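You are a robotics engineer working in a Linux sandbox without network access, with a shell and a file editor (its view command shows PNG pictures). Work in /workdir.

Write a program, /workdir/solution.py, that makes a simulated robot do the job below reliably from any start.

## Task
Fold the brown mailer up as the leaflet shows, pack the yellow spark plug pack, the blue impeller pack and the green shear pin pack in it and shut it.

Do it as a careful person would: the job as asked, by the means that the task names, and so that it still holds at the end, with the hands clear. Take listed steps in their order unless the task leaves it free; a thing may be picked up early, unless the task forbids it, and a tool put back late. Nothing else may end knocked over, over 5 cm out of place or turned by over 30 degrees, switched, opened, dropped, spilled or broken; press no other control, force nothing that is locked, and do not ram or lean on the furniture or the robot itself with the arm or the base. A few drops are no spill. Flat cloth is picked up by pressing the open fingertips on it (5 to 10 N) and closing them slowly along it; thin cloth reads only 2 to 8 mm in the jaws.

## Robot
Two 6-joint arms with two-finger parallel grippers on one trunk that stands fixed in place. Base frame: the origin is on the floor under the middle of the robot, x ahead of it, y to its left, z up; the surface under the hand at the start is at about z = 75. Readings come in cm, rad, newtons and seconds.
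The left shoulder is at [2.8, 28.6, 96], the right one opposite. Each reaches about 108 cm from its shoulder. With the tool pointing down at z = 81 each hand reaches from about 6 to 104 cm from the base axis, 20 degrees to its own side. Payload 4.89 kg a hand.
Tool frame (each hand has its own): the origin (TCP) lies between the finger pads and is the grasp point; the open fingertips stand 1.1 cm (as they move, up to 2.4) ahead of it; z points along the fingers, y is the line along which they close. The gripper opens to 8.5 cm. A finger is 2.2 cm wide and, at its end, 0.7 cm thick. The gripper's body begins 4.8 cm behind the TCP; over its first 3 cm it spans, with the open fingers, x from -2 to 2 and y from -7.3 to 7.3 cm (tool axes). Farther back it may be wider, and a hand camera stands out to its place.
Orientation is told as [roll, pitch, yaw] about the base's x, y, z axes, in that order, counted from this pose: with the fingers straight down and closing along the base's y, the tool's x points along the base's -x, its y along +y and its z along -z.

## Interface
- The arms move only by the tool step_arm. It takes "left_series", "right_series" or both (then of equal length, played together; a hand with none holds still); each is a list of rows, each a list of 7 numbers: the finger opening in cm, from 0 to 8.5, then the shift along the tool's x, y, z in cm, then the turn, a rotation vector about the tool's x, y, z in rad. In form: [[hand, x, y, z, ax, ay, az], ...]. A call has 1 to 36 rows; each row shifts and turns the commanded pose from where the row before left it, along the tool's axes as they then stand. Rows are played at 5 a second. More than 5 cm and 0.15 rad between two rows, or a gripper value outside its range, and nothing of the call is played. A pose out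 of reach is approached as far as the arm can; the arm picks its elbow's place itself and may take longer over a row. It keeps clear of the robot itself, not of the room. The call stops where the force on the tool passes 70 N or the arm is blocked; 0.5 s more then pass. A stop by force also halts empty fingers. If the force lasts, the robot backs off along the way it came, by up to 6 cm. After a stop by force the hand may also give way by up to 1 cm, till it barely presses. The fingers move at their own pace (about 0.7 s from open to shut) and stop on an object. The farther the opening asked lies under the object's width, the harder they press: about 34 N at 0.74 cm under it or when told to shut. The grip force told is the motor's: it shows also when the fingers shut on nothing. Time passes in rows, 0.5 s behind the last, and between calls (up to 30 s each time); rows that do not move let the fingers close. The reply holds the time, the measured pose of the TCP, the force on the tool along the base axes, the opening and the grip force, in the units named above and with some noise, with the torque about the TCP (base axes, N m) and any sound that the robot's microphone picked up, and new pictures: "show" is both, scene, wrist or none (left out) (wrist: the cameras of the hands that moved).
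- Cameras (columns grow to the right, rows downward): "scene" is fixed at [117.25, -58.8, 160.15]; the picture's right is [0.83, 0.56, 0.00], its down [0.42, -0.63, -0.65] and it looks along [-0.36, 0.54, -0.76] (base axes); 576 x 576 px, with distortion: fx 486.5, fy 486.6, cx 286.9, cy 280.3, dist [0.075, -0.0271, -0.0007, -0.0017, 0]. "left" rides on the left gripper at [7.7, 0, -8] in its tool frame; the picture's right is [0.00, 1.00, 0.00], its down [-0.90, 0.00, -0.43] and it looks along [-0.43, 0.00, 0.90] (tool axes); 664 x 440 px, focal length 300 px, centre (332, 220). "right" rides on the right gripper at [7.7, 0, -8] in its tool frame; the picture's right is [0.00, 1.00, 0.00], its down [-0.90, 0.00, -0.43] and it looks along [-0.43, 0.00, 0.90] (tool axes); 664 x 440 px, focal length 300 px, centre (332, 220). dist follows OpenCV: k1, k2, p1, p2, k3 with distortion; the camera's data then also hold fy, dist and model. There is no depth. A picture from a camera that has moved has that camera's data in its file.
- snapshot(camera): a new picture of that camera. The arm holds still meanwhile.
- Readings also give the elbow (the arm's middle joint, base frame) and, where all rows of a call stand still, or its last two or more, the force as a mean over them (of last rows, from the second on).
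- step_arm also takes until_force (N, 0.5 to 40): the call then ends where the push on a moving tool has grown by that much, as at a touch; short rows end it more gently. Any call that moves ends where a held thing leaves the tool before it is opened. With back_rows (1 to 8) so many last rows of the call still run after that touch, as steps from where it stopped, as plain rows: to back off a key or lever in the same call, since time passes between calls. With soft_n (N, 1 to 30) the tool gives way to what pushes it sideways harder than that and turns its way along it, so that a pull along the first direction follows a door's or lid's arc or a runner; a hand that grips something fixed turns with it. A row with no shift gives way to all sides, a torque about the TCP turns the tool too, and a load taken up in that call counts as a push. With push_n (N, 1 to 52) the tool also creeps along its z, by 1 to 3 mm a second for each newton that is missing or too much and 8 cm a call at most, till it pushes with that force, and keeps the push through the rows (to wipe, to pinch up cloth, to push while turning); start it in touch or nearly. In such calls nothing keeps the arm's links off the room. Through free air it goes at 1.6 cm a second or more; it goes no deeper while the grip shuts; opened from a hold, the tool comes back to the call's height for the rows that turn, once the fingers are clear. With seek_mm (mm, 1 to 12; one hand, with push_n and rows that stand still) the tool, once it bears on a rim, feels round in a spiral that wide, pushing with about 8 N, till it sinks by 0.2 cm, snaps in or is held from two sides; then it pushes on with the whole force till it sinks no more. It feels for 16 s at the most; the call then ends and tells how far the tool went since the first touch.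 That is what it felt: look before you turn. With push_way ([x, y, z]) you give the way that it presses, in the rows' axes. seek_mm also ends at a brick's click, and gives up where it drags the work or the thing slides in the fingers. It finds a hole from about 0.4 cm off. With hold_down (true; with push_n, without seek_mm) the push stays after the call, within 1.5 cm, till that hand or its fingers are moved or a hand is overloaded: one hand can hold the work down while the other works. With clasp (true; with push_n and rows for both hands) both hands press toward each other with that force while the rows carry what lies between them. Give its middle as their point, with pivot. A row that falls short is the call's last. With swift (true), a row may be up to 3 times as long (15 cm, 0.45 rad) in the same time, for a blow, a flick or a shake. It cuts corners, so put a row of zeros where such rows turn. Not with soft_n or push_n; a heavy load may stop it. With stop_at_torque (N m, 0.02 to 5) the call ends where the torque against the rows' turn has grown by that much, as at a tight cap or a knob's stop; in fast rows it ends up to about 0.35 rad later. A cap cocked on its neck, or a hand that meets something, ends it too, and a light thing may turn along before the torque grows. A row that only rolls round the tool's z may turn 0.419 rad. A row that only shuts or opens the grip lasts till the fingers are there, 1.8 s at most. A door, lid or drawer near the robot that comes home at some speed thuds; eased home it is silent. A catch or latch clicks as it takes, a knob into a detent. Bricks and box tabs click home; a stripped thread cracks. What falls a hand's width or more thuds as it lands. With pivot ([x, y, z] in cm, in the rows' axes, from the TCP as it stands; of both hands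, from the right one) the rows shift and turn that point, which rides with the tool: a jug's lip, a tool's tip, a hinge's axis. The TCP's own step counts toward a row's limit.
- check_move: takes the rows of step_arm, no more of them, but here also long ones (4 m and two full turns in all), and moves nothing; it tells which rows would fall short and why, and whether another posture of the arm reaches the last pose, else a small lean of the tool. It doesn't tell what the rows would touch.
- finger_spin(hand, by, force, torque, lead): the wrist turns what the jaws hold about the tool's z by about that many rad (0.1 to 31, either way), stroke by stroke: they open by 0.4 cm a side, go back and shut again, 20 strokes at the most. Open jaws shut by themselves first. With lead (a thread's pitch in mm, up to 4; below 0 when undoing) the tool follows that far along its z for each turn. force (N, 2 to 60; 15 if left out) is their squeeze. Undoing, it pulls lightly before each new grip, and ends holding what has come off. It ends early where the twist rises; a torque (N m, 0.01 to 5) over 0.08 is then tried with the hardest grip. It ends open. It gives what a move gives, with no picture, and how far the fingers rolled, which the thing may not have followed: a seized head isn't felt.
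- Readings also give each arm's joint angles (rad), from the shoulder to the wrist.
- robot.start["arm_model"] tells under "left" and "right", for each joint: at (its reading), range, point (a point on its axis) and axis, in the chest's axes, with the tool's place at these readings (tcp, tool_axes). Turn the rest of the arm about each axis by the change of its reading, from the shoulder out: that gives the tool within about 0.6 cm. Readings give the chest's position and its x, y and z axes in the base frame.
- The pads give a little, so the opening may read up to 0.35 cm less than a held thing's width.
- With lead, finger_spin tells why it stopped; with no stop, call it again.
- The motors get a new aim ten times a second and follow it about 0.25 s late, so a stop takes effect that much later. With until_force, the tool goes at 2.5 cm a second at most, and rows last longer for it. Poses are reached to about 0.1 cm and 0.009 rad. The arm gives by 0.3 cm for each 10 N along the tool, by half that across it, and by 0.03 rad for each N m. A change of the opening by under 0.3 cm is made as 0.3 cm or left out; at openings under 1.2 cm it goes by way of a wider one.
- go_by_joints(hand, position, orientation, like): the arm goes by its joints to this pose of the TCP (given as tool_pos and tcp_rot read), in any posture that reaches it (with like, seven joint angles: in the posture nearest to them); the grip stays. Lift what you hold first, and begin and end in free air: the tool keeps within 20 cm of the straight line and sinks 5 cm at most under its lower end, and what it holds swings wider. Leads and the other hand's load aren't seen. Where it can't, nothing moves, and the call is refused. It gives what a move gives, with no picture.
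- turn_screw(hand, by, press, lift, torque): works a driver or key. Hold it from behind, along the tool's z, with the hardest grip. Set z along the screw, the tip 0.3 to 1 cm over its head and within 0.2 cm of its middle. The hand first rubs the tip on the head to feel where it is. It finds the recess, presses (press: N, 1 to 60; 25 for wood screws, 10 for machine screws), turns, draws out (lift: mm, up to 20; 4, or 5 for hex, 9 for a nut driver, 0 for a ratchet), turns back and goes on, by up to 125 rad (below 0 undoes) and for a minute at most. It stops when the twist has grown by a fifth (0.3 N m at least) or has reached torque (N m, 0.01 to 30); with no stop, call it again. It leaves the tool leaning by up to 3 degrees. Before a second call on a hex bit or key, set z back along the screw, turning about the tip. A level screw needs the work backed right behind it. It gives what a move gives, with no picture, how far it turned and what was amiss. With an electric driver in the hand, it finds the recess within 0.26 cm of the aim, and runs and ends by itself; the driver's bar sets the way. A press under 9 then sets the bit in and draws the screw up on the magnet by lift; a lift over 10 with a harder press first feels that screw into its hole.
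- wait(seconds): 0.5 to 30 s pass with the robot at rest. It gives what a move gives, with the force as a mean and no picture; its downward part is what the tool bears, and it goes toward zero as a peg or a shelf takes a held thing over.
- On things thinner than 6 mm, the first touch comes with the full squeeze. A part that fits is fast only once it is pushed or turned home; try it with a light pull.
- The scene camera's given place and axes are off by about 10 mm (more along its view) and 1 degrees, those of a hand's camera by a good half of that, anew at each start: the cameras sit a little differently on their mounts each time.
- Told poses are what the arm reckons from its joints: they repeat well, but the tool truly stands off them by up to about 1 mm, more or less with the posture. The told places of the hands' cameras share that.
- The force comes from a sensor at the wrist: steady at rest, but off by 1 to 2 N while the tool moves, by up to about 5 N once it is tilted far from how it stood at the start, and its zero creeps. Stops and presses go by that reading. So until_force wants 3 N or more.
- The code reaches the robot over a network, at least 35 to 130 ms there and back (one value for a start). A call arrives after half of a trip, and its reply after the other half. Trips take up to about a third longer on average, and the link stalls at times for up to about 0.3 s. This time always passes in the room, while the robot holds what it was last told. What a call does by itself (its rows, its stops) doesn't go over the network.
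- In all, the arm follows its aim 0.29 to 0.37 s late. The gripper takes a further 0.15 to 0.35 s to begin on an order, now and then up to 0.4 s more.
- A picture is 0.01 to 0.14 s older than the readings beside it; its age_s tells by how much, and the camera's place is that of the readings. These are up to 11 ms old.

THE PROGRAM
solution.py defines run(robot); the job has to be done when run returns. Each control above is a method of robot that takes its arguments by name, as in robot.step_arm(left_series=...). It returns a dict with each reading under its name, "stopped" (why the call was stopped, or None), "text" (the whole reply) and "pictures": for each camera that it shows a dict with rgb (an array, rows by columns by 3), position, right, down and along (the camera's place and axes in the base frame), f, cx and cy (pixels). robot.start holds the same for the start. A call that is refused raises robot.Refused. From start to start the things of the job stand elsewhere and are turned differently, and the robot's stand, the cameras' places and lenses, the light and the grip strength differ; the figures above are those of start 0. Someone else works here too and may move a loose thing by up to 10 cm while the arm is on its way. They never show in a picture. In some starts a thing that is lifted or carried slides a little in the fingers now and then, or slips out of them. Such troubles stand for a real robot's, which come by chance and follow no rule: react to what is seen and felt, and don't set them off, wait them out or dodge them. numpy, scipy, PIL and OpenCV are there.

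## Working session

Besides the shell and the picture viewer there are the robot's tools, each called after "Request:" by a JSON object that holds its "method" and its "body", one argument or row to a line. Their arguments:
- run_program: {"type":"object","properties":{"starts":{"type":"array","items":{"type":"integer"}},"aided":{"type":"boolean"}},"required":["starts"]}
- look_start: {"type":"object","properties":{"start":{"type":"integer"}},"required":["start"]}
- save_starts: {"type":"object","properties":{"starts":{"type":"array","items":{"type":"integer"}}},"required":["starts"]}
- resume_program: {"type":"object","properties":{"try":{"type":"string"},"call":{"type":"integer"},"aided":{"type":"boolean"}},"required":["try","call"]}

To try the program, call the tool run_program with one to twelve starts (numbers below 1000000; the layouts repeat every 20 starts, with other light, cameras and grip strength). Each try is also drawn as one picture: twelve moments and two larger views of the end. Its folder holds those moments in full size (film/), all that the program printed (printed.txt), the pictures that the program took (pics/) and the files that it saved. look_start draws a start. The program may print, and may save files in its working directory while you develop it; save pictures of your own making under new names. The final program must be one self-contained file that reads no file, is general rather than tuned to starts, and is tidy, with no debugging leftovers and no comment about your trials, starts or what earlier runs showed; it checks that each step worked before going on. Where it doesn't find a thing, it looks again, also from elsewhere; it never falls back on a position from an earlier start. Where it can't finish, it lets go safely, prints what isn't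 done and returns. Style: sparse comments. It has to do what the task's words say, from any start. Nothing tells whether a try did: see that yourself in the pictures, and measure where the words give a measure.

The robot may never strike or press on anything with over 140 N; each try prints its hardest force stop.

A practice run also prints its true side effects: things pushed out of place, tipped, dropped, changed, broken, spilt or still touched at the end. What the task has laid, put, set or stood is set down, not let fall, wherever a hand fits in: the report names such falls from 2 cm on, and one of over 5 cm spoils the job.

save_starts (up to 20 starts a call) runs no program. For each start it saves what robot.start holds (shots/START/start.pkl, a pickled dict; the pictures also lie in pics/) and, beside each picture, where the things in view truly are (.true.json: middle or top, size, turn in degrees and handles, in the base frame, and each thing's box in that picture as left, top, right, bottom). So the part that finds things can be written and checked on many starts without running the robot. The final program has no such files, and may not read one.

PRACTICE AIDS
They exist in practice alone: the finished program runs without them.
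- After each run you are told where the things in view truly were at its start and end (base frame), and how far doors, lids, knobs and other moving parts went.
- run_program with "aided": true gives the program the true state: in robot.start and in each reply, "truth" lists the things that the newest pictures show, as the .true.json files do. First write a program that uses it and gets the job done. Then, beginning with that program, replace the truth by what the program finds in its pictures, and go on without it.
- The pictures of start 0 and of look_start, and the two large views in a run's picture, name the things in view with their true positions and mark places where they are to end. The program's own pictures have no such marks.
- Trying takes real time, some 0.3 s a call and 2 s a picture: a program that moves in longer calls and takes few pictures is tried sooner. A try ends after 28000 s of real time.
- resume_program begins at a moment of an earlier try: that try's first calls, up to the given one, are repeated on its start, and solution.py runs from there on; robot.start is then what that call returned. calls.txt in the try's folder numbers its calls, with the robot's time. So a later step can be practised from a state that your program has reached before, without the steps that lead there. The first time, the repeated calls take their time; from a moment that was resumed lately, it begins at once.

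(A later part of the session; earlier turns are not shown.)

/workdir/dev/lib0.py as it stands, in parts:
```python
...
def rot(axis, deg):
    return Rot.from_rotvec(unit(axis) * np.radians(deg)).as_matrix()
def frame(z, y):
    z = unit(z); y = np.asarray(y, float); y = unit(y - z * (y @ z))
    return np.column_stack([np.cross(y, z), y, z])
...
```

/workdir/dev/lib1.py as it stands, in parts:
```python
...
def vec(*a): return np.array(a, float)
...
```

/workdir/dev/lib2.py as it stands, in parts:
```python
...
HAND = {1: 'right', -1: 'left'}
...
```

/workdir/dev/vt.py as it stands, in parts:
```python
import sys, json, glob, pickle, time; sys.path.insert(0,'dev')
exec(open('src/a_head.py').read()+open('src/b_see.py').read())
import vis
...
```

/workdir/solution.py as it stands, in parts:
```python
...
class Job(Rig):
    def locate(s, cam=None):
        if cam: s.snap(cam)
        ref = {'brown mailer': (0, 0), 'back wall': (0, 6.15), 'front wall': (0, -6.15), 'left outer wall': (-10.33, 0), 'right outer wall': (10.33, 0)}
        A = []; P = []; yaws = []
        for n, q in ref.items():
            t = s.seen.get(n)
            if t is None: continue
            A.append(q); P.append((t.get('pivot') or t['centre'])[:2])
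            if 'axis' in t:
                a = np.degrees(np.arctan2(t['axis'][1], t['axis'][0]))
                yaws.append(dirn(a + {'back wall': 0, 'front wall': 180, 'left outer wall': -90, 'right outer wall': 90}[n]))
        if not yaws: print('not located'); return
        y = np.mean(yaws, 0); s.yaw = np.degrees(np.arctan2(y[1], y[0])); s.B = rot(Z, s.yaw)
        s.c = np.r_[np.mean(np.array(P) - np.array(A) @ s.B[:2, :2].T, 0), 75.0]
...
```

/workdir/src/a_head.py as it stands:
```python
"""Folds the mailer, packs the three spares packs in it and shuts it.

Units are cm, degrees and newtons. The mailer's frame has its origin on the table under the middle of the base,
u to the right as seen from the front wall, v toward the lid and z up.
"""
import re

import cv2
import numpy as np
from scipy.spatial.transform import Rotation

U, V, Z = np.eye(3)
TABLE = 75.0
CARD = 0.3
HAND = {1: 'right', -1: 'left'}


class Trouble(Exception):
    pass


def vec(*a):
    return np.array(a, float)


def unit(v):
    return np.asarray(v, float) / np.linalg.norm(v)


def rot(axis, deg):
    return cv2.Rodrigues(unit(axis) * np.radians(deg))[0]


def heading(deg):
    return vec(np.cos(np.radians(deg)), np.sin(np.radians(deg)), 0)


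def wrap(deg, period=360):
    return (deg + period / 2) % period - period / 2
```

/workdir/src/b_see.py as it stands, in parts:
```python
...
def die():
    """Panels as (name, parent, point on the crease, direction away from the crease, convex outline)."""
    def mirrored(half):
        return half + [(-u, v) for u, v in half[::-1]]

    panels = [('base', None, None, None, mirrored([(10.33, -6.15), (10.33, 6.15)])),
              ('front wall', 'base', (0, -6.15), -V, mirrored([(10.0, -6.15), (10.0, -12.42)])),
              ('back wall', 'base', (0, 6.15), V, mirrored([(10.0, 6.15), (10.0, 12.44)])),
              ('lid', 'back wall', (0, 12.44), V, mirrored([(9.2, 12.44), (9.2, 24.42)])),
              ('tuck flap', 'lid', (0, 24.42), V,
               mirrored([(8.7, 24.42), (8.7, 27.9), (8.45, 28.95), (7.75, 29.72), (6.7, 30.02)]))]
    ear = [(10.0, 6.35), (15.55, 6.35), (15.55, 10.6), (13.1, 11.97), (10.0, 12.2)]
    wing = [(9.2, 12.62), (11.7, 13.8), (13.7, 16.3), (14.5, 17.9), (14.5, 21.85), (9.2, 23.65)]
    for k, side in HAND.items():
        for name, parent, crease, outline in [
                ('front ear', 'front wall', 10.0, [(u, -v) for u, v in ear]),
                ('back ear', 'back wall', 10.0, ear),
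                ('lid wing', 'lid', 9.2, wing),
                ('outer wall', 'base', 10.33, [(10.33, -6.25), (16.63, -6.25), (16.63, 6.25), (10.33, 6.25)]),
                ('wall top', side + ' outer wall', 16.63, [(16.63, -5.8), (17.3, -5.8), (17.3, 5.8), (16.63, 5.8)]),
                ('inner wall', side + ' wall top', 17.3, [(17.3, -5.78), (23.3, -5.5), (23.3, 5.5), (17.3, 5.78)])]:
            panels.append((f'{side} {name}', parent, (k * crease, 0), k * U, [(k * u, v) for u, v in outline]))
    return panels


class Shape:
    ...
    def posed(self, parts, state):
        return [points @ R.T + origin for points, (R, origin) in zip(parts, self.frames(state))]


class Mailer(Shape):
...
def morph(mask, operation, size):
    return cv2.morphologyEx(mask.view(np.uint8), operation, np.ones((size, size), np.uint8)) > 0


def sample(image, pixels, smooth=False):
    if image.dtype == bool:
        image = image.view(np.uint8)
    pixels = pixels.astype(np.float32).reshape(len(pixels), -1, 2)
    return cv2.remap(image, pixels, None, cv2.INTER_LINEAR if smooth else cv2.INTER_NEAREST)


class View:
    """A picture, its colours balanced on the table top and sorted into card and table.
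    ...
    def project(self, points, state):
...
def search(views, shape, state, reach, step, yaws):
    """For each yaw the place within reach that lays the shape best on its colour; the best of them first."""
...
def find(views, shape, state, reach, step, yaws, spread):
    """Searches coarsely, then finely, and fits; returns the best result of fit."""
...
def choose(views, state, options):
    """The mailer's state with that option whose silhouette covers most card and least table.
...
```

View /workdir/v/a.png

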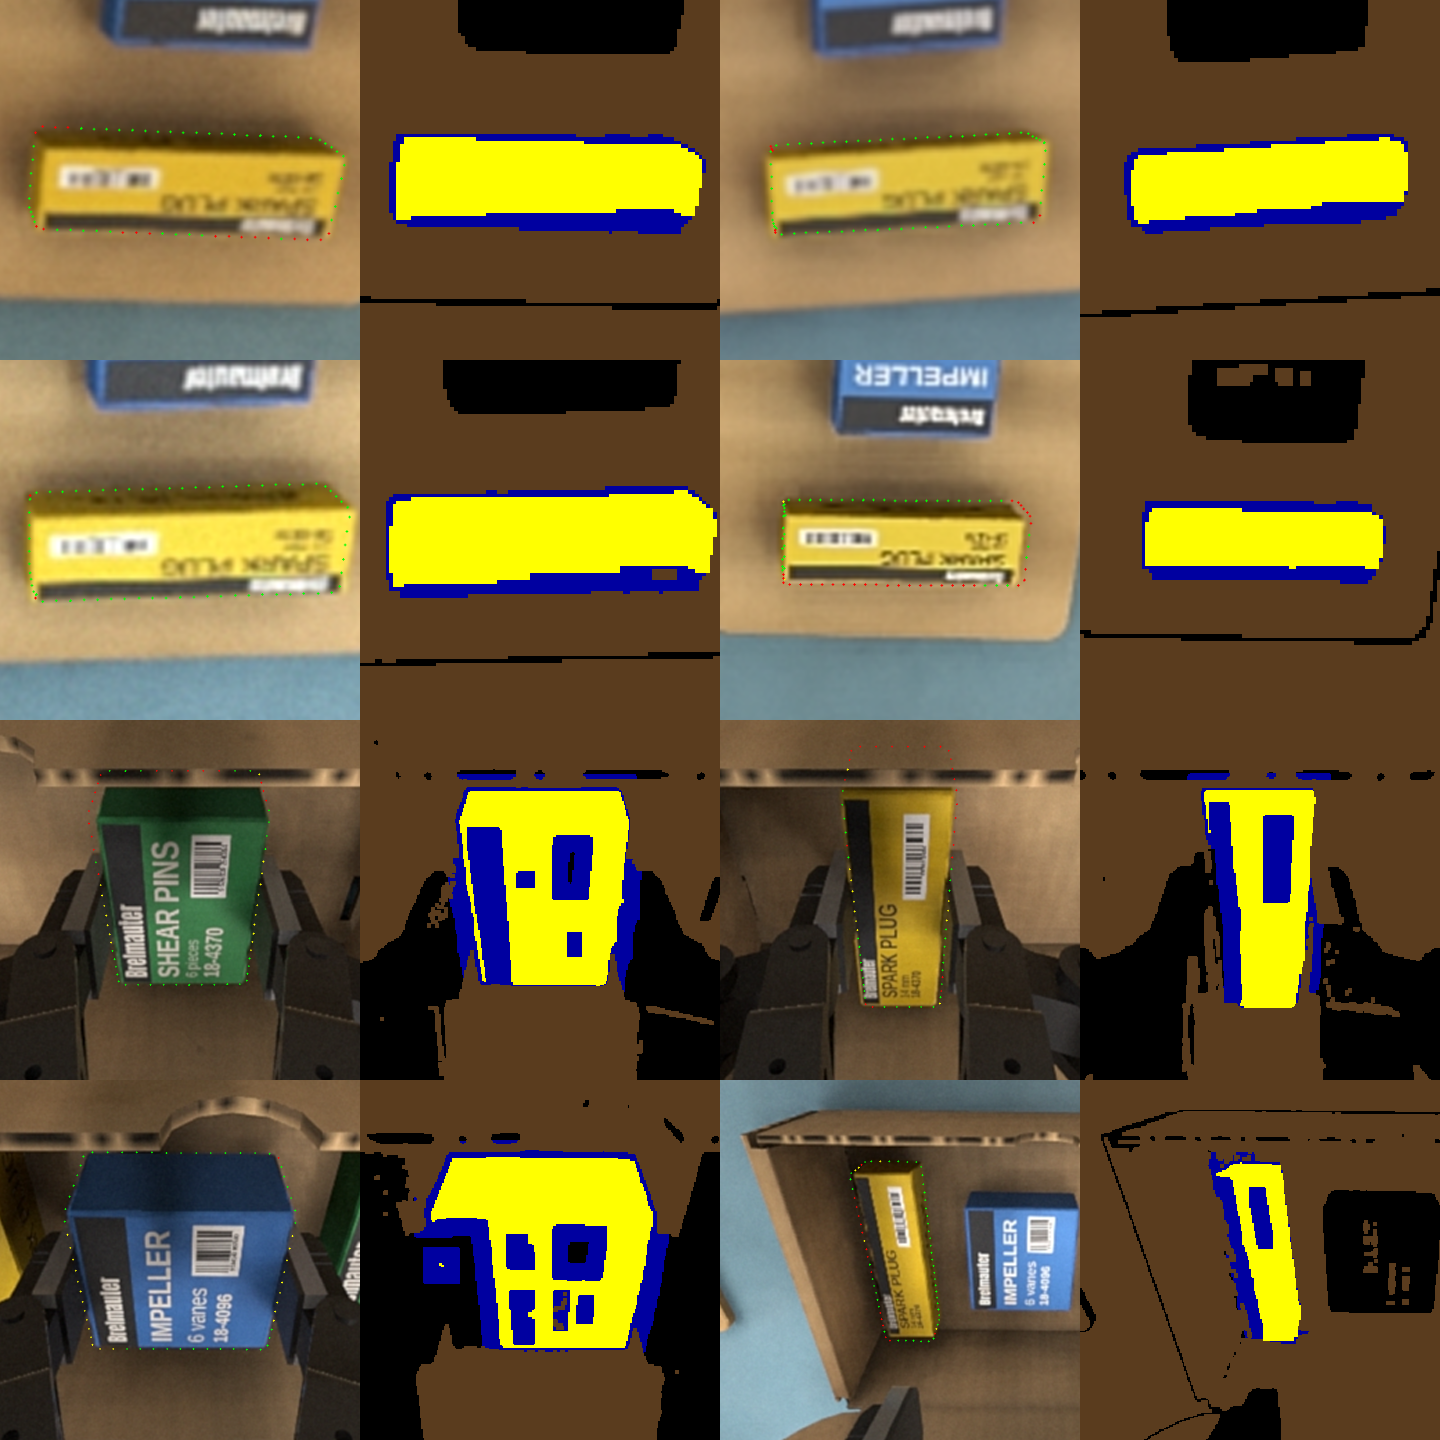

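```bash
cd /workdir && cat > src/c_arms.py <<'E'


# ---------------------------------------------------------------- the arms

def tip_length(gap):
    """How far the fingertips stand ahead of the TCP at this opening."""
    return np.sqrt(5.75 ** 2 - (gap / 2 - 0.55) ** 2) - 3.3


def tip_extent(R, way):
    return 1.1 * abs(R[:, 0] @ way) + 0.7 * abs(R[:, 1] @ way)


def tool(camera=-90, lean_u=0, lean_v=0):
    """Tool axes: pointing down with the camera toward that heading, then the wrist leant toward u and v."""
    x = heading(camera)
    R = np.column_stack([x, np.cross(-Z, x), -Z])
    lean = np.hypot(lean_u, lean_v)
    return rot((-lean_v, lean_u, 0), lean) @ R if lean > 1e-6 else R


def outward(k, lean=0):
    return tool(90 - 90 * k, lean * k)


def moved(pose, shift=(0, 0, 0), gap=None):
    return pose[0] + shift, pose[1], pose[2] if gap is None else gap


def trace(start, route, step, turn):
    """One pose (position, axes, opening) a row; a number in the route stands for so many rows at rest."""
    path = []
    for goal in route:
        if isinstance(goal, int):
            path += [start] * goal
            continue
        shift, spin = goal[0] - start[0], Rotation.from_matrix(start[1].T @ goal[1]).as_rotvec()
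        n = int(np.ceil(max(np.linalg.norm(shift) / step, np.linalg.norm(spin) / turn, 1) - 1e-6))
        path += [(start[0] + shift * i / n, start[1] @ Rotation.from_rotvec(spin * i / n).as_matrix(), goal[2])
                 for i in range(1, n + 1)]
        start = goal
    return path


def rows(start, path):
    return [[float(np.clip(b[2], 0, 8.5)), *(a[1].T @ (b[0] - a[0])).tolist(),
             *Rotation.from_matrix(a[1].T @ b[1]).as_rotvec().tolist()] for a, b in zip([start] + path, path)]


class Arms:
    """The hands are 1 (right) and -1 (left), like the sides of the mailer."""

    def __init__(self, robot):
        self.robot, self.reply, self.clicks = robot, robot.start, 0
        self.mounts = {camera: np.zeros(6) for camera in ('scene', 'left', 'right')}
        self.aim = {k: (*self.pose(k), self.gap(k)) for k in HAND}

    def pose(self, k):
        turn = Rotation.from_euler('xyz', self.reply[HAND[k] + '_tcp_rot']).as_matrix()
        return np.array(self.reply[HAND[k] + '_tool_pos'], float), turn @ np.diag([-1.0, 1, -1])

    def force(self, k):
        return np.array(self.reply[HAND[k] + '_contact_force'], float)

    def gap(self, k):
        return float(np.clip(self.reply[HAND[k] + '_finger_gap'], 0, 8.5))

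    def note(self, reply):
        self.reply = reply
        self.clicks += sum(sounds.count('click') for sounds in re.findall('heard:.*', reply['text']))

    def sync(self, k):
        self.aim[k] = (*self.pose(k), self.aim[k][2])

    def move(self, routes, step=4.0, turn=0.14, carrying=False, **options):
        """Plays the hands' routes together. Returns whether that ended early, at a touch that was asked for."""
        paths = {k: trace(self.aim[k], route, step, turn) for k, route in routes.items()}
        count = max(map(len, paths.values()))
        paths = {k: path + path[-1:] * (count - len(path)) for k, path in paths.items()}
        for first in range(0, count, 36):
            series = {HAND[k] + '_series': rows(self.aim[k], path[first:first + 36]) for k, path in paths.items()}
            self.note(self.robot.step_arm(**series, **options))
            stopped = self.reply['stopped'] or ''
            row = re.search(r'row (\d+)', stopped)
            last = min(first + (int(row[1]) if row else 36), count) - 1
            self.aim.update({k: path[last] for k, path in paths.items()})
            if stopped:
                for k in HAND:
                    self.sync(k)
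                if 'as was asked' in stopped:
                    return True
                if 'held thing left' in stopped and not carrying:
                    return self.move({k: path[last:] for k, path in paths.items()}, step, turn, **options)
                raise Trouble(stopped)
            for k in paths:
                if f'{HAND[k]} hand out of reach' in self.reply['text']:
                    short = np.linalg.norm(self.aim[k][0] - self.pose(k)[0])
                    self.sync(k)
                    if short > 0.6 + np.linalg.norm(self.force(k)) / 20:
                        raise Trouble(f'the {HAND[k]} hand does not reach')
        return False

    def go(self, k, *route, **options):
        return self.move({k: route}, **options)

    def set_gap(self, k, gap):
        self.go(k, moved(self.aim[k], gap=gap))
        return self.gap(k)

    def drawn_back(self, k, by):
        return moved(self.aim[k], -by * self.aim[k][1][:, 2])

    def wait(self, seconds):
        self.note(self.robot.wait(seconds=seconds))

    def view(self, camera):
        return View(camera, self.robot.snapshot(camera=camera)['pictures'][camera], self.mounts[camera])
E
cat > src/d_job.py <<'E'


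# ---------------------------------------------------------------- finding and holding the mailer

FLAT = dict(x=65.0, y=0.0, yaw=-90.0, z=0.0, roll=0.0, **dict.fromkeys(Mailer.HINGES, 0.0))
GRID = np.stack(np.meshgrid(np.arange(0.0, 130), np.arange(-100.0, 100), [TABLE], indexing='ij'), -1)[:, :, 0]


def angles(hinge, low, high, step=6):
    return [{hinge: angle} for angle in range(low, high + 1, step)]


def hinged(origin, out, up, r, deg):
    """The point at r along a panel that has turned from out toward up, and the normal of its outer face."""
    c, s = np.cos(np.radians(deg)), np.sin(np.radians(deg))
    return origin + r * (out * c + up * s), out * s - up * c


def require(condition, trouble):
    if not condition:
        raise Trouble(trouble)


class Bench:
    def __init__(self, robot):
        self.robot, self.arms = robot, Arms(robot)
        self.go, self.move = self.arms.go, self.arms.move
        self.state, self.doubts, self.packs = dict(FLAT), [], {}
        self.free = self.holder = self.picked = None

    @property
    def axes(self):
        return rot(Z, self.state['yaw'])

    def point(self, local):
        return vec(self.state['x'], self.state['y'], TABLE) + self.axes @ local

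    def local(self, point):
        return (point - self.point((0, 0, 0))) @ self.axes

    def at(self, tips, R, gap=0.0, opening=None):
        """The pose with the middle of the fingertips, when they are gap apart, at that place in the mailer's frame."""
        return self.point(tips - R[:, 2] * tip_length(gap)), self.axes @ R, gap if opening is None else opening

    def touching(self, R, point, normal):
        tips = point + normal * (CARD / 2 + tip_extent(R, normal))
        return self.at(np.maximum(tips, (-np.inf, -np.inf, 0.15 + tip_extent(R, Z))), R)

    def parked(self, k):
        return self.at((26 * k, -4, 20), tool())

    def tips(self, k):
        p, R = self.arms.pose(k)
        return self.local(p + R[:, 2] * tip_length(self.arms.gap(k)))

    def force(self, k):
        return self.arms.force(k) @ self.axes

    def survey(self):
        """Finds the blank, and from it how the hands' cameras really sit; maps the free table and the packs."""
        def mounts(cameras):
            return {(camera, i): 1.2 if camera == 'scene' else 0.6 for camera in cameras for i in range(6)}

        arms, loose = self.arms, {'x': 3, 'y': 3, 'yaw': 8}
        views = [View(camera, picture, arms.mounts[camera]) for camera, picture in self.robot.start['pictures'].items()]
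        for x, y in (55, 20), (70, 35), (45, 40), None:
            state, agree, share = find(views, MAILER, FLAT, 54, 3, range(-180, 180, 10), {**loose, **mounts(arms.mounts)})
            if agree > 120 and share > 0.75:
                break
        self.state = {**FLAT, 'x': state['x'], 'y': state['y']}
E
echo ok
```

```text
ok
```

```bash
cd /workdir && python3 - <<'E'
s=open('src/d_job.py').read()
s=s[:s.index("    def survey(self):")]
s+='''    def survey(self):
        for x, y in (55, 22), (75, 22), (45, 45), (60, 30):
            if self.calibrate(self.arms.overview()):
                return
            self.move({k: [(vec(x, -k * y, TABLE + 32), tool(180), 0), 2] for k in HAND})
        raise Trouble('the flat mailer is not in sight')

    def calibrate(self, overview):
        """Finds the blank, and from three more views a hand how its camera really sits; maps table and packs."""
        spread = {'x': 3, 'y': 3, 'yaw': 8, **{(camera, i): 0.6 for camera in HAND.values() for i in range(6)}}
        rough, agree, share = find(overview, MAILER, FLAT, 54, 3, range(-180, 180, 10),
                                   {**spread, **{('scene', i): 1.2 for i in range(6)}})
        if agree < 120 or share < 0.75:
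            return False
        self.state, views = {**FLAT, 'x': rough['x'], 'y': rough['y']}, []
        for u, v, z, turned, lean in (17, -3, 25, False, 0), (16, 4, 22, True, 0), (24, -2, 14, False, 45):
            self.move({k: [self.at((u * k, v, z), outward(k) if turned else tool(lean_u=lean * k)), 2] for k in HAND})
            views += [self.arms.view(camera) for camera in HAND.values()]
        state = fit(views, MAILER, {**self.state, 'yaw': rough['yaw']}, spread)[0]
        if any(fit([view], MAILER, state, {'x': 0.01}, [3])[2] < 0.75 for view in views):
            return False
        for camera in HAND.values():
            self.arms.mounts[camera] += [state.pop((camera, i)) for i in range(6)]
        self.state = state
        views += [view for view in overview if view.camera != 'scene']
        free = morph(sum(sample(view.table, view.project(GRID, {})) for view in views) > 0, cv2.MORPH_OPEN, 3)
        blank = np.zeros(free.shape, np.uint8)
        for corners in MAILER.posed(MAILER.corners, state):
            cv2.fillConvexPoly(blank, cv2.convexHull(np.int32(np.round(corners - GRID[0, 0])[:, 1::-1])), 1)
        self.free = morph(free | morph(blank, cv2.MORPH_DILATE, 3), cv2.MORPH_CLOSE, 3)
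        for pack in GREEN, YELLOW, BLUE:
            self.packs[pack] = self.spot(pack, views, state, 54)
        return True

    def spot(self, pack, views, near, reach):
        """The pack's pose within reach of near, on the board, the table or the mailer's base; None if not seen."""
        state = {'x': near['x'], 'y': near['y'], 'z': BOARD, 'yaw': 0}
        spread = {'x': 1, 'y': 1, 'yaw': 15, 'z': 0.05}
        state, agree, share = find(views, pack, state, reach, 1.5, range(0, 180, 30), spread)
        place = vec(state['x'], state['y'], TABLE)
        cell = np.clip(np.round(place - GRID[0, 0])[:2].astype(int), 0, np.array(self.free.shape) - 1)
        if self.free[tuple(cell)]:
            boxed = np.all(abs(self.local(place)) < (10, 6, 1))
            state, agree, share = fit(views, pack, {**state, 'z': CARD if boxed else 0}, spread)
        return state if agree > 18 and share > 0.4 else None

    def room(self, areas, wish):
        """The place near wish where these areas (u0, u1, v0, v1) of the squared-up mailer lie on free table."""
        needed = np.zeros((81, 81), np.float32)
        for u0, u1, v0, v1 in areas:
            needed[40 + v0:41 + v1, 40 - u1:41 - u0] = 1
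        cost = cv2.filter2D(np.float32(~self.free), -1, needed) + np.linalg.norm(GRID[..., :2] - wish, axis=-1)
        return GRID[np.unravel_index(cost.argmin(), cost.shape)][:2]

    def look(self, hands, doubts=()):
        """Fits the mailer to new pictures from these hands; each doubt lists the ways some hinges may stand."""
        self.move({k: [1] for k in hands})
        views = [self.arms.view(HAND[k]) for k in hands]

        def refit(state):
            hinges = {hinge: 2 for hinge in Mailer.HINGES if abs(state[hinge]) > 3}
            hinges.update({hinge: 4 for options in doubts for hinge in options[0]})
            return fit(views, MAILER, state, {'x': 0.8, 'y': 0.8, 'yaw': 3, **hinges})

        for displaced in False, True:
            state = self.state
            if displaced:
                yaws = state['yaw'] + np.arange(-40, 41, 8)
                state = find(views, MAILER, state, 14, 2, yaws, {'x': 1, 'y': 1, 'yaw': 4})[0]
            state, agree, share = refit(state)
            for _ in range(2 if doubts else 0):
                for options in doubts:
                    state = choose(views, state, options)
                state, agree, share = refit(state)
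            if agree > 30 and share > 0.8:
                self.state = state
                return views
        raise Trouble('the mailer does not look as expected')

    def press(self, k, u, v, R, force, gap=0):
        """Holds the card down at (u, v) so that it bears on the hand with about that force."""
        height, force = CARD + 0.05 + 1.1 * abs(R[2, 0]), self.axes @ force
        self.go(k, self.at((u, v, 9), R, gap), self.at((u, v, height + 0.9), R, gap),
                self.at((u, v, height + 0.1), R, gap), 2)
        zero = self.arms.force(k)
        self.go(k, moved(self.arms.aim[k], -force[2] / 30 * vec(0.15, 0, 1)), 2, step=0.35)
        self.go(k, moved(self.arms.aim[k], (self.arms.force(k) - zero - force) / 30), 2)
        require(self.arms.force(k)[2] - zero[2] > force[2] / 2, 'the card is not held down')

    def lift_off(self, k, by=10):
        self.arms.sync(k)
        self.go(k, self.arms.drawn_back(k, by))

    def grip(self, k):
        """Takes the front wall from above; only then the other hand lets go of it."""
        if self.holder == k and self.arms.gap(k) > 0.15:
            return
        self.go(k, self.at((16 * k, -6.3, 14), outward(k, 20), 4))
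        if self.holder != -k:
            self.look([k])
        self.go(k, self.at((6.8 * k, -6.3, 10), outward(k, 20), 4))
        self.clasp(k)
        if self.holder == -k:
            self.release()
            self.go(-k, self.at((-20 * k, -6, 14), tool(lean_u=-45 * k)))
        self.holder = k

    def clasp(self, k):
        self.go(k, self.at((4.5 * k, -6.15, 3.5), outward(k, 20), 4), 1, step=1.5)
        require(0.15 < self.arms.set_gap(k, 0) < 0.7, 'the front wall is not in the fingers')
        self.state['front wall'] = 90

    def release(self):
        k, self.holder = self.holder, None
        self.arms.set_gap(k, 3.5)
        self.go(k, self.arms.drawn_back(k, 7))

    def slide(self, place=None):
        """Draws the mailer to that place by its front wall, and then turns it square to the robot."""
        p, R, _ = self.arms.aim[self.holder]
        p, R, route = self.local(p), self.axes.T @ R, []
        if place is not None:
            self.state['x'], self.state['y'] = place
        for yaw in np.linspace(self.state['yaw'], -90, 2 + int(abs(self.state['yaw'] + 90) / 10)):
            self.state['yaw'] = yaw
            route.append((self.point(p), self.axes @ R, 0))
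        self.go(self.holder, *route, step=2, turn=0.08)

    def tilt(self, side, about, deg):
        """The holder rolls the mailer about a line that far off its middle, to raise this side; returns its pose."""
        options = [{'roll': side * t, 'z': about * np.sin(np.radians(t))} for t in np.linspace(0, deg, 7)]
        for _ in range(3):
            p, R, _ = level = self.arms.aim[self.holder]
            turn, pivot = rot(self.axes @ -V, side * deg), self.point(-U * side * about)
            self.go(self.holder, (pivot + turn @ (p - pivot), turn @ R, 0), 2, step=1)
            if abs(choose([self.arms.view(HAND[side])], {**self.state, **options[-1]}, options)['roll']) > 0.7 * deg:
                return level
            self.lower(level, regrip=True)
            self.look([side])
        raise Trouble('the mailer slips in the fingers')

    def lower(self, level, regrip=False):
        if self.go(self.holder, level, step=1, until_force=10) or regrip:
            self.arms.set_gap(self.holder, 4)
            self.clasp(self.holder)

    def withdraw(self):
        """Sets down a held pack, unloads the card, and takes the hands clear; the holder goes last."""
        if self.picked and self.arms.gap(1) > self.arms.aim[1][2] + 0.3:
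            above = [moved(pose, Z * (TABLE + 13 - pose[0][2])) for pose in (self.arms.aim[1], self.picked)]
            self.go(1, *above, moved(self.picked, Z * 4))
            self.go(1, moved(self.picked, -Z * 0.3), step=0.3, until_force=4)
        self.picked = None
        for k in sorted(HAND, key=lambda k: (k == self.holder, self.arms.force(k)[2] > 8)):
            self.arms.sync(k)
            if self.arms.gap(k) > 0.15:
                self.arms.set_gap(k, min(self.arms.gap(k) + 2, 8.5))
            if self.tips(k)[2] < 19 or abs(self.tips(k)[0]) < 20:
                back = self.arms.drawn_back(k, 8)
                self.go(k, back, moved(back, Z * max(0, TABLE + 22 - back[0][2])), step=1.5)
        self.holder = None
        self.move({k: [self.parked(k)] for k in HAND})
'''
open('src/d_job.py','w').write(s)
s=open('src/c_arms.py').read()
s+='''
    def overview(self):
        if self.reply is self.robot.start:
            return [View(camera, picture, self.mounts[camera]) for camera, picture in self.reply['pictures'].items()]
        return [self.view(camera) for camera in self.mounts]
'''
open('src/c_arms.py','w').write(s)
s=open('src/a_head.py').read().replace("CARD = 0.3\n","CARD = 0.3\nBOARD = 0.9\n")
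open('src/a_head.py','w').write(s)
E
cat > src/e_fold.py <<'E'


# ---------------------------------------------------------------- folding
# A crease keeps about 0.6 of the bend at which it is held for some seconds, so loose panels are bent far past square.

class Folding(Bench):
    def arc(self, R, origin, out, r, first, last, step=8):
        return [self.touching(R, *hinged(origin, out, Z, r, deg))
                for deg in np.linspace(first, last, int(np.ceil(abs(last - first) / step)) + 1)]

    def front_wall(self):
        self.doubts = [angles('front wall', 0, 90)]
        k = 1 if self.state['yaw'] > -90 else -1
        leaning, watch = tool(lean_u=-30 * k), (10 * k, -12, 18)
        self.move({k: [self.at((18 * k, -12, 18), tool())], -k: [self.at((-2 * k, 2, 12), leaning)]})
        self.look([k, -k])
        self.press(-k, 2 * k, 2, leaning, (0, 5, 26))
        for force in 9.5, 11, 12.5, None:
            self.go(k, self.at(watch, tool()))
            self.look([k], self.doubts)
            if self.state['front wall'] > 9:
                break
            require(force, 'the front wall does not come off the table')
            self.prise(k, force)
        R, crease = tool(lean_v=-30), vec(4.5 * k, -6.15, 0.15)
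        self.go(k, self.at((4.5 * k, -15.5, 3), R), self.at((4.5 * k, -14.5, 0.7), R), 1,
                *self.arc(R, crease, -V, 5, 8, 150), step=3)
        self.arms.wait(8)
        self.go(k, *self.arc(R, crease, -V, 5, 150, 75, 12), self.at((4 * k, -12, 10), R), self.at(watch, tool()))
        self.state.update({'front wall': 85, 'left front ear': -8, 'right front ear': -8})
        self.look([k], self.doubts)
        require(self.state['front wall'] > 72, 'the front wall does not stand')
        self.lift_off(-k, 14)
        self.go(1, self.parked(1))

    def prise(self, k, force):
        """Presses a fingertip's side against the front wall's edge and lifts it by friction."""
        start = vec(3 * k, -14.3, 0)
        self.go(k, self.at(start + Z * 8, tool()), self.at(start + Z * 0.8, tool()), 1, self.at(start + Z * 0.3, tool()), 1)
        zero = self.force(k)
        self.go(k, self.at(start - Z * 0.12, tool()), 2)
        height = self.tips(k)[2] + 0.06 if self.force(k)[2] - zero[2] > 1.5 else -0.08
        self.go(k, self.at(start + Z * height, tool()))
        advance = 0.8
        for _ in range(7):
            half = self.axes @ V * advance / 2
            self.go(k, moved(self.arms.aim[k], half), moved(self.arms.aim[k], 2 * half), 2)
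            felt = zero[1] - self.force(k)[1]
            if felt > 0.85 * force:
                break
            advance = min(0.35, (force - felt) / 24)
        arm = vec(0, self.tips(k)[1] + 1.1 + 6.15, 0)
        self.go(k, *[moved(self.arms.aim[k], self.axes @ (rot(-U, deg) @ arm - arm)) for deg in range(3, 46, 3)],
                self.at((4 * k, -15, 5.5), tool()))

    def sweep(self, *keys, step=6):
        """Poses of the right finger behind the back panels.

        A key holds their angle, the distance from the crease, u, the finger's lean back and how far it reaches past.
        """
        poses = []
        for a, b in zip(keys, keys[1:]):
            for deg, r, u, back, past in np.linspace(a, b, int(np.ceil(abs(b[0] - a[0]) / step)) + 1)[1:]:
                R = rot(-U, back) @ tool(lean_u=55)
                point, normal = hinged(vec(u, 6.15, 0.15), V, Z, r, deg)
                poses.append(self.touching(R, point + R[:, 2] * (0, past, past), normal))
        return poses

    def back_wall(self):
        self.doubts = [angles('back wall', 0, 90), angles('lid', -6, 24)]
        R = tool(lean_u=55)
        self.grip(-1)
        self.slide(self.room([(-29, 29, -7, 12), (-17, 17, 12, 33), (17, 33, 20, 33)], (52, 18)))
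        self.go(1, self.parked(1))
        self.look([1])
        level = self.tilt(1, 20, 9)
        self.go(1, self.at((16, 24, 10), R), self.at((11, 26.2, 5), R), self.at((10.7, 26.2, 0.8), R), 1,
                self.at((6, 26.2, 0.8), R), step=3)
        self.lower(level)
        self.release()

        # the crease is broken with the base held; for the full bend the holder makes way, to the left side flap
        self.press(-1, -4, -1.5, tool(lean_u=-30), (0, 0, 20))
        low, eased, high = (9, 19.8, 6, 0, 3.4), (24, 19.8, 6.2, 0, 3.2), (75, 19.5, 6.6, 10, 2.8)
        self.go(1, *self.sweep(low, eased, high), 5, *self.sweep(high, low, eased), step=2.5)
        self.lift_off(-1)
        self.go(-1, self.at((-19.5, 0, 12), outward(-1, 25), 8.5))
        self.state.update({'front wall': 84, 'back wall': 28})
        self.look([-1], self.doubts)
        require(self.state['back wall'] > 18, 'the back wall does not lie on the finger')
        self.press(-1, -19.5, 0, outward(-1, 25), (0, 0, 25), 8.5)
        self.look([-1])

        def over(deg):
            return deg, 6.5, 8.2, 0, 0

        self.go(1, *self.sweep(eased, (55, 19.5, 6.4, 20, 3), (72, 19, 6.8, 38, 1), (73, 13, 7.5, 38, 0),
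                               (76, 7.5, 8, 35, 0), (90, 6.5, 8.2, 22, 0), over(115), over(140)),
                *self.sweep(over(140), over(156), step=2), step=2.5)
        self.arms.wait(8)
        self.go(1, *self.sweep(over(156), over(115), (81, 7, 8.2, 28, 0)), self.at((19, 12, 9), rot(-U, 25) @ R),
                self.at((26, -2, 20), R))
        self.state.update({'back wall': 86, 'lid': 1, 'left back ear': -14, 'right back ear': -14})
        self.look([1], self.doubts)
        require(self.state['back wall'] > 74, 'the back wall does not stand')
        self.lift_off(-1)

    def ears(self, k):
        names = {end: f'{HAND[k]} {name} ear' for end, name in ((-1, 'front'), (1, 'back'))}
        self.doubts = [angles(name, -12, 90, 17) for name in names.values()]
        self.grip(-k)
        self.slide()
        self.look([k])
        for end, name in names.items():
            if self.state[name] < 72:
                self.ear(k, end)
                self.state[name] = 87
        self.go(k, self.at((17 * k, 0, 16), outward(k)))
        self.look([k], self.doubts)
        require(min(self.state[name] for name in names.values()) > 72, 'an ear is not folded in')

    def ear(self, k, end):
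        R, first = rot(Z, -8 * k * end) @ tool(lean_u=55 * k), -52 if end > 0 else -40

        def at(deg, z):
            return self.touching(R, *hinged(vec(10 * k, 6.15 * end, z), U * k, -V * end, 4.9, deg))

        self.go(k, self.at((19 * k, 12 * end, 6), R), at(first, 3), 1,
                *[at(deg, np.interp(deg, (50, 152), (3, 1.7))) for deg in np.linspace(first + 12, 152, 17)], step=3)
        self.arms.wait(6)
        self.go(k, *[at(deg, np.interp(deg, (90, 152), (1, 1.7))) for deg in np.linspace(152, 78, 7)],
                self.at((15 * k, 0, 4), R), self.at((19 * k, 0, 6), R))

    def side_wall(self, k):
        outer, top, inner = names = [f'{HAND[k]} {name}' for name in ('outer wall', 'wall top', 'inner wall')]
        locked = dict(zip(names, (90, 82, 97)))
        sprung = [(deg, 0, 0) for deg in range(0, 60, 10)] + [(50, 20, 30), (50, 38, 66)]
        self.doubts = [[locked] + [dict(zip(names, bends)) for bends in sprung]]
        first, out, R = self.state[f'{HAND[-k]} outer wall'] < 45, U * k, tool(lean_u=45 * k)
        self.grip(-k)
        self.slide()
        self.go(k, self.at(out * 26 + Z * 10, R))
        self.look([k])
        if self.state[top] + self.state[inner] > 40:
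            aside = moved(self.rolling(k, 64), self.axes @ out * 7)
            self.go(k, moved(aside, Z * 8), aside, *[self.rolling(k, deg) for deg in range(64, 153, 8)], 2, step=2)
        else:
            about = 20 if first else 10.5
            level = self.state[outer] < 20 and self.tilt(k, about, np.degrees(6.6 / (about + 23.5)))
            self.go(k, self.at(out * 25 + Z * 3, R), 1, self.at(out * 20 + Z * 3, R), step=3)
            if level:
                self.lower(level)
            self.go(k, *self.arc(R, out * 10.33 + Z * 0.15, out, 10.2, 24, 88), 2,
                    *[self.rolling(k, deg) for deg in range(8, 153, 8)], 2)
        clicked = self.lock(k, first)
        self.state.update(locked)
        self.arms.sync(k)
        self.arms.set_gap(k, 3)
        self.go(k, self.arms.drawn_back(k, 8), self.at((14 * k, -2, 16), tool()))
        if self.holder is None:
            self.arms.sync(-k)
            self.arms.set_gap(-k, 2.5)
            self.go(-k, self.arms.drawn_back(-k, 9), self.at((-22 * k, -4, 14), tool(lean_u=-45 * k)))
        require(clicked, 'the tabs did not click')
        self.state.update({'front wall': 90, 'back wall': 88.5})
        self.state.update({f'{HAND[k]} {name} ear': 90 for name in ('front', 'back')})
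        self.look([k], self.doubts)
        require(self.state[outer] > 80, 'the side wall does not stand')

    def astride(self, k, inner, lean, gap=None):
        """The inner fingertip at that point and, unless a gap is given, the outer pad on the outer wall."""
        across = U * k * np.cos(np.radians(lean)) - Z * np.sin(np.radians(lean))
        if gap is None:
            gap = (10.5 + 3.7 * np.sin(np.radians(max(0, -lean))) - inner[0] * k) / (across[0] * k)
        return self.at(inner + across * gap / 2, tool(lean_u=lean * k), gap)

    def rolling(self, k, deg):
        """The pose that holds the outer wall upright and the inner wall bent over by deg."""
        top, _ = hinged(vec(10.33 * k, 0, 6.45), Z, -U * k, 0.67, min(deg * 0.8, 90))
        point, normal = hinged(top, Z, -U * k, np.interp(deg, (90, 130), (5.2, 5.5)), deg)
        lean = np.interp(deg, (0, 60, 90, 120, 152), (45, 45, 35, 20, -4))
        inner = point + normal * (0.15 + 0.75 * max(0, np.cos(np.radians(deg + lean))))
        return self.astride(k, inner, lean, min(deg / 9, 7.5) if deg < 90 else None)

    def lock(self, k, first):
        """Squeezes the double wall and pushes it down till its tabs click."""
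        closing = [self.astride(k, vec(u * k, 0, z), lean) for u, z, lean in np.linspace((6.95, 1.53, -4), (9.52, 1.7, 0), 7)]
        shut, clicks = moved(closing[-1], gap=0), self.arms.clicks
        for again in False, True:
            if again:
                self.go(k, shut, 1, *closing[::-1], 2)
            self.go(k, *closing[1:], shut, 3)
            if not 0.7 < self.arms.gap(k) < 1.3:
                return False
            if first and not again:
                self.square_back_wall(-k)
            for depth in 0.6, 1.2, 1.6:
                if self.arms.clicks < clicks + 2:
                    self.go(k, moved(shut, -Z * depth), 1, step=0.3)
            if self.arms.clicks > clicks:
                return True
        return False

    def square_back_wall(self, k):
        """A back wall that leans holds the wall top up with its ear, so the holder draws it upright by the other."""
        def at(deg, gap, back=0):
            turn = rot(U, deg - 90)
            R = turn @ tool(lean_v=-20)
            return self.at(vec(10 * k, 6.15, 0.15) + turn @ vec(0, -3.65, 1.9) - R[:, 2] * back, R, 0, gap)

        now = min(self.state['back wall'], 88)
        self.release()
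        self.go(k, at(now, 3, 9), at(now, 3, 5))
        self.go(k, at(now, 3), 1, step=1.5)
        if self.arms.set_gap(k, 0) > 0.15:
            self.go(k, at(91, 0), moved(at(91, 0), -Z * 0.8), 2, step=0.2)
E
cat > src/f_shut.py <<'E'


# ---------------------------------------------------------------- packing and shutting

SLOTS = {GREEN: (-3.0, -7.8), YELLOW: (3.8, 7.8), BLUE: (0.8, None)}  # u to set down at, u of the far side once pushed


class Job(Folding):
    def make_ready(self):
        """Brings the box farther out, where the hands can lean over it toward the robot."""
        self.doubts = []
        self.grip(-1)
        self.go(1, self.parked(1))
        self.slide(self.room([(-13, 21, -8, 9), (-20, 20, 9, 24)], (62, 6)))
        self.release()
        self.move({k: [self.parked(k)] for k in HAND})
        self.look([1, -1])

    def grasp(self, pack, state, height=0.0, gap=None):
        """The pose that takes the pack across its width, with the camera away from the lid."""
        centre = vec(state['x'], state['y'], TABLE + state['z'] + 0.6)
        way = unit((centre - self.point((0, 12, 0))) * (1, 1, 0)) - 0.8 * U
        camera = max(state['yaw'], state['yaw'] + 180, key=lambda deg: heading(deg) @ way)
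        R = tool(camera, *(11 * heading(camera)[:2]))
        return centre - R[:, 2] * tip_length(pack.width) + Z * height, R, pack.width + 2 if gap is None else gap

    def approach(self, pack):
        """Ends just over the pack, having seen it from there; looks round where it is not as last seen."""
        lookouts = [(24, 0), (36, 8), (36, -10), (0, -3), (-24, 0)]
        state, near = self.packs[pack], 0
        for _ in range(9):
            if state is None:
                require(lookouts, f'the {pack.name} is not in sight')
                self.go(1, moved(self.arms.aim[1], Z * 6), self.at((*lookouts.pop(0), 22), tool(lean_v=-11)), 2)
                x, y, _ = self.arms.aim[1][0]
                state, near = self.spot(pack, [self.arms.view('right')], {'x': x, 'y': y}, 36), 0
                continue
            over = self.grasp(pack, state, 5 if near else 12)
            self.go(1, moved(self.arms.aim[1], Z * max(0, over[0][2] - self.arms.aim[1][0][2])), over, 2)
            seen = self.packs[pack] = self.spot(pack, [self.arms.view('right')], state, 13)
            stays = seen and np.hypot(seen['x'] - state['x'], seen['y'] - state['y']) < 2
            if stays and near:
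                return seen
            state, near = seen, stays
        raise Trouble(f'the {pack.name} does not lie still')

    def is_packed(self, pack):
        state = self.packs[pack]
        if state is None:
            return False
        corners = np.array([self.local(corner) for corner in pack.posed(pack.corners, state)[0]])
        return np.all(abs(corners - 0.3 * V) < (8.7, 5.5, 4))

    def pack(self, pack):
        self.doubts = []
        u, far_side = SLOTS[pack]
        state = self.approach(pack)
        self.go(1, self.grasp(pack, state, 3.5))
        require(not self.go(1, self.grasp(pack, state), step=0.5, until_force=8), 'a finger landed on something')
        squeeze = pack.width - 0.8
        self.picked = self.grasp(pack, state, gap=squeeze)
        require(abs(self.arms.set_gap(1, squeeze) - pack.width) < 0.45, f'the {pack.name} is not in the fingers')

        R = tool(lean_v=-11)

        def at(u, v, z):
            return self.at((u, v, z), R, pack.width, squeeze)

        boxed = abs(self.local(self.picked[0])[0]) < 10
        self.go(1, moved(self.picked, Z * 2), moved(self.picked, Z * 8), *[] if boxed else [at(20, -2, 9.5)],
                at(u, -1.5, 9.5), 1, carrying=True)
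        require(self.arms.gap(1) > squeeze + 0.3, f'the {pack.name} slipped out')
        x, y, z = self.point((u, -1.5, 8.9))
        held = {'x': x, 'y': y, 'z': z - TABLE, 'yaw': self.state['yaw'] + 90}
        seen, agree, _ = find(self.look([1]), pack, held, 3, 1, [held['yaw']], {'x': 1, 'y': 1, 'z': 0.5, 'yaw': 1})
        slid = self.axes[:2, 1] @ (seen['x'] - x, seen['y'] - y) if agree > 15 else 0
        self.go(1, at(u, 0.35 - slid, 9), 1, at(u, 0.35 - slid, 4.2), step=1.5, carrying=True)
        self.go(1, at(u, 0.35 - slid, 0.5), step=0.3, until_force=4, carrying=True)
        require(self.tips(1)[2] < 2.4, f'the {pack.name} does not go down')
        self.picked = None
        self.arms.set_gap(1, pack.width + 0.7)
        if far_side:
            k = np.sign(far_side)
            start, end = u - k * (pack.width / 2 + 1.5), far_side - k * (pack.width + 0.7)
            self.go(1, moved(self.arms.aim[1], Z * 3), 1, self.at((start, 0.35, 4.2), R), 3, self.at((start, 0.35, 1), R), 1,
                    self.at((end, 0.35, 1), R), 2, self.at((end - k * 0.6, 0.35, 1), R), step=1.5)
        self.go(1, moved(self.arms.aim[1], Z * 8), self.at((0, -1, 14), R, 6))
        views = self.look([1])
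        for other in list(SLOTS)[:list(SLOTS).index(pack) + 1]:
            self.packs[other] = self.spot(other, views, self.state, 12)
        self.go(1, self.at((20, -3, 14), R, 6))
        require(self.is_packed(pack), f'the {pack.name} does not lie in the mailer')

    def on_lid(self, lid, bend=None):
        """Origin and axes of the lid, or of the tuck flap at that bend: z runs along the panel, v out of its back."""
        back = rot(U, np.clip(self.state['back wall'], 87, 90) - 90)
        origin, turn = vec(0, 6.15, 0.15) + back @ Z * 6.29, back @ rot(U, lid)
        return (origin, turn) if bend is None else (origin + turn @ Z * 11.98, turn @ rot(U, bend))

    def wings(self):
        """Both hands bend the wings and bring the lid over till the wings are inside the side walls."""
        names = {k: HAND[k] + ' lid wing' for k in HAND}
        self.doubts = [angles('lid', 0, 60), *[angles(name, 0, 90, 15) for name in names.values()]]
        self.move({k: [self.at((18 * k, -4, 22), outward(k), 4)] for k in HAND})
        self.look([1, -1], self.doubts)

        def at(k, lid, wing, gap, back=0):
            origin, turn = self.on_lid(lid)
            bent = rot(Z, -k * wing)
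            return self.at(origin + turn @ (vec(9.2 * k, 0, 7.7 + back) + bent @ U * k * 3), turn @ bent @ outward(k), 0, gap)

        def both(*keys):
            self.move({k: [key if isinstance(key, int) else at(k, *key) for key in keys] for k in HAND})

        lid, bent = self.state['lid'], np.mean([self.state[name] for name in names.values()])
        both((lid, bent, 4, 9), 1, (lid, bent, 4), 1)
        both((lid, bent, 0))
        require(all(0.15 < self.arms.gap(k) < 0.7 for k in HAND), 'a wing is not in the fingers')
        upright = min(lid, 10)
        both((upright, bent, 0), *[(upright, wing, 0) for wing in np.linspace(bent, 96, 13)[1:]], 2,
             *[(deg, 96, 0) for deg in np.linspace(upright, 58, 10)[1:]], (58, 90, 0))
        self.arms.wait(5)
        both((50, 90, 0))
        both((50, 90, 2))
        both((50, 90, 2, 5), 1)
        self.move({k: [moved(self.arms.aim[k], self.axes @ U * 8 * k), self.at((22 * k, -4, 20), outward(k), 2)] for k in HAND})
        self.state.update({'lid': 42, **dict.fromkeys(names.values(), 88)})
        self.look([1, -1], self.doubts)
        require(self.state['lid'] > 27 and min(self.state[name] for name in names.values()) > 75, 'the wings are not inside')

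    def tuck_flap(self):
        """The right hand takes the flap from the side and bends it."""
        self.doubts = [angles('lid', 12, 72), angles('tuck flap', 0, 90, 10)]
        lid, bent = self.state['lid'], self.state['tuck flap']

        def at(lid, bend, u, gap):
            origin, turn = self.on_lid(lid, bend)
            return self.at(origin + turn @ vec(u, 0, 3.2), turn @ np.column_stack([Z, V, -U]), 0, gap)

        self.go(1, at(lid, bent, 18, 3.5), at(lid, bent, 11, 3.5), at(lid, bent, 6.3, 3.5), 1)
        require(0.15 < self.arms.set_gap(1, 0) < 0.7, 'the tuck flap is not in the fingers')
        self.go(1, *[at(*key, 6.3, 0) for key in np.linspace((lid, bent), (47, 95), 13)[1:]], 15,
                *[at(47, bend, 6.3, 0) for bend in (87, 78, 69, 60)])
        self.arms.set_gap(1, 2.5)
        self.go(1, at(47, 60, 16, 2.5), self.at((22, -4, 20), outward(1), 6))
        self.state.update({'lid': 42, 'tuck flap': 54})
        self.look([1, -1], self.doubts)
        require(self.state['tuck flap'] > 30, 'the tuck flap is not bent')

    def shut(self):
        """One hand, astride the lid's front crease, guides the flap in and presses; the other backs the box."""
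        def inside(lid):
            return 180 - lid - np.degrees(np.arcsin(12 * (1 - np.sin(np.radians(lid))) / 5.6))

        def astride(lid, bend, back=0, wider=0):
            (a, A), (b, B) = self.on_lid(lid), self.on_lid(lid, bend)
            a, b = a + A @ vec(0, 0.15, 9), b + B @ vec(0, 0.15, 3.8)
            across = unit(b - a)
            R = np.column_stack([U, across, np.cross(U, across)])
            return self.at((a + b) / 2 - R[:, 2] * back, R, min(np.linalg.norm(b - a) + wider, 8.5))

        def pressing(lid, lean):
            origin, turn = self.on_lid(lid)
            R = tool(0, lean_v=-lean)
            return self.at(origin + turn @ vec(0, 0.15, 9) + R[:, 1] * 2.6, R, 5.2)

        self.doubts = [[{'lid': lid, 'tuck flap': bend} for lid in range(24, 91, 6) for bend in (50, 68)]
                       + [{'lid': lid, 'tuck flap': inside(lid)} for lid in range(66, 91, 3)],
                       *[angles(HAND[k] + ' lid wing', 45, 90, 15) for k in HAND]]
        lid, bend = self.state['lid'], self.state['tuck flap']
        R = tool(180, -45, 25)
        stop = vec(0, 6.45 + tip_extent(R, V), 4.3)
        self.go(-1, self.at((-20, 12, 14), R), self.at(stop + vec(-2, 2.5, 2), R), self.at(stop, R))
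        if bend < inside(max(lid, 62)) - 8:
            self.go(1, astride(lid, bend, 7, 1.5), astride(lid, bend, 1.5, 1.5), astride(lid, bend, 0, 0.6), 1,
                    *[astride(*key) for key in np.linspace((lid, bend), (max(lid, 54), 118), 9)[1:]], 3)
            self.go(1, *[astride(deg, 118) for deg in (57, 60, 63, 66, 69)], 2, pressing(70, 32), 2, pressing(72, 15))
        else:
            self.go(1, moved(pressing(lid, 5), Z * 6), pressing(lid, 5))
        self.go(1, *[pressing(deg, 5) for deg in (76, 80, 84, 87, 90, 92) if deg > lid], 10)
        self.lift_off(1)
        self.lift_off(-1)
        self.move({k: [self.at((24 * k, -6, 14), tool(lean_u=30 * k))] for k in HAND})
        self.arms.wait(4)
        self.state.update({'lid': 90, 'tuck flap': 90})
        self.look([1, -1], self.doubts)
        require(self.state['lid'] > 84 and self.state['tuck flap'] > 80, 'the lid does not stay shut')

    def steps(self):
        return [('raising the front wall', self.front_wall), ('raising the back wall', self.back_wall),
                *[(f'folding the {HAND[k]} ears in', partial(self.ears, k)) for k in (1, -1)],
                *[(f'rolling the {HAND[k]} side wall', partial(self.side_wall, k)) for k in (-1, 1)],
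                ('setting the box ready', self.make_ready),
                *[(f'packing the {pack.name}', partial(self.pack, pack)) for pack in SLOTS],
                ('bending the wings', self.wings), ('bending the tuck flap', self.tuck_flap),
                ('shutting the lid', self.shut)]

    def attempt(self, name, step):
        for tries in range(4):
            try:
                if tries:
                    self.withdraw()
                    self.look([1, -1], self.doubts)
                step()
                return True
            except (Trouble, self.robot.Refused) as trouble:
                print(f'{name}: {trouble}')
        return False


def run(robot):
    job = Job(robot)
    steps = job.steps()
    try:
        job.survey()
        while steps and job.attempt(*steps[0]):
            del steps[0]
        if steps:
            job.withdraw()
    except (Trouble, robot.Refused) as trouble:
        print(trouble)
    print('not done: ' + ', '.join(name for name, _ in steps) if steps else 'the mailer is packed and shut')
E
sed -i 's/^import re$/import re\nfrom functools import partial/' src/a_head.py
cat > mk.sh <<'E'
#!/bin/sh
# mk.sh [dev pieces...] : builds solution.py
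cd /workdir && cat src/*.py "$@" > solution.py && python3 -m py_compile solution.py && rm -rf __pycache__
E
chmod +x mk.sh && ./mk.sh && wc solution.py
```

```text
 1091  6920 54517 solution.py
```

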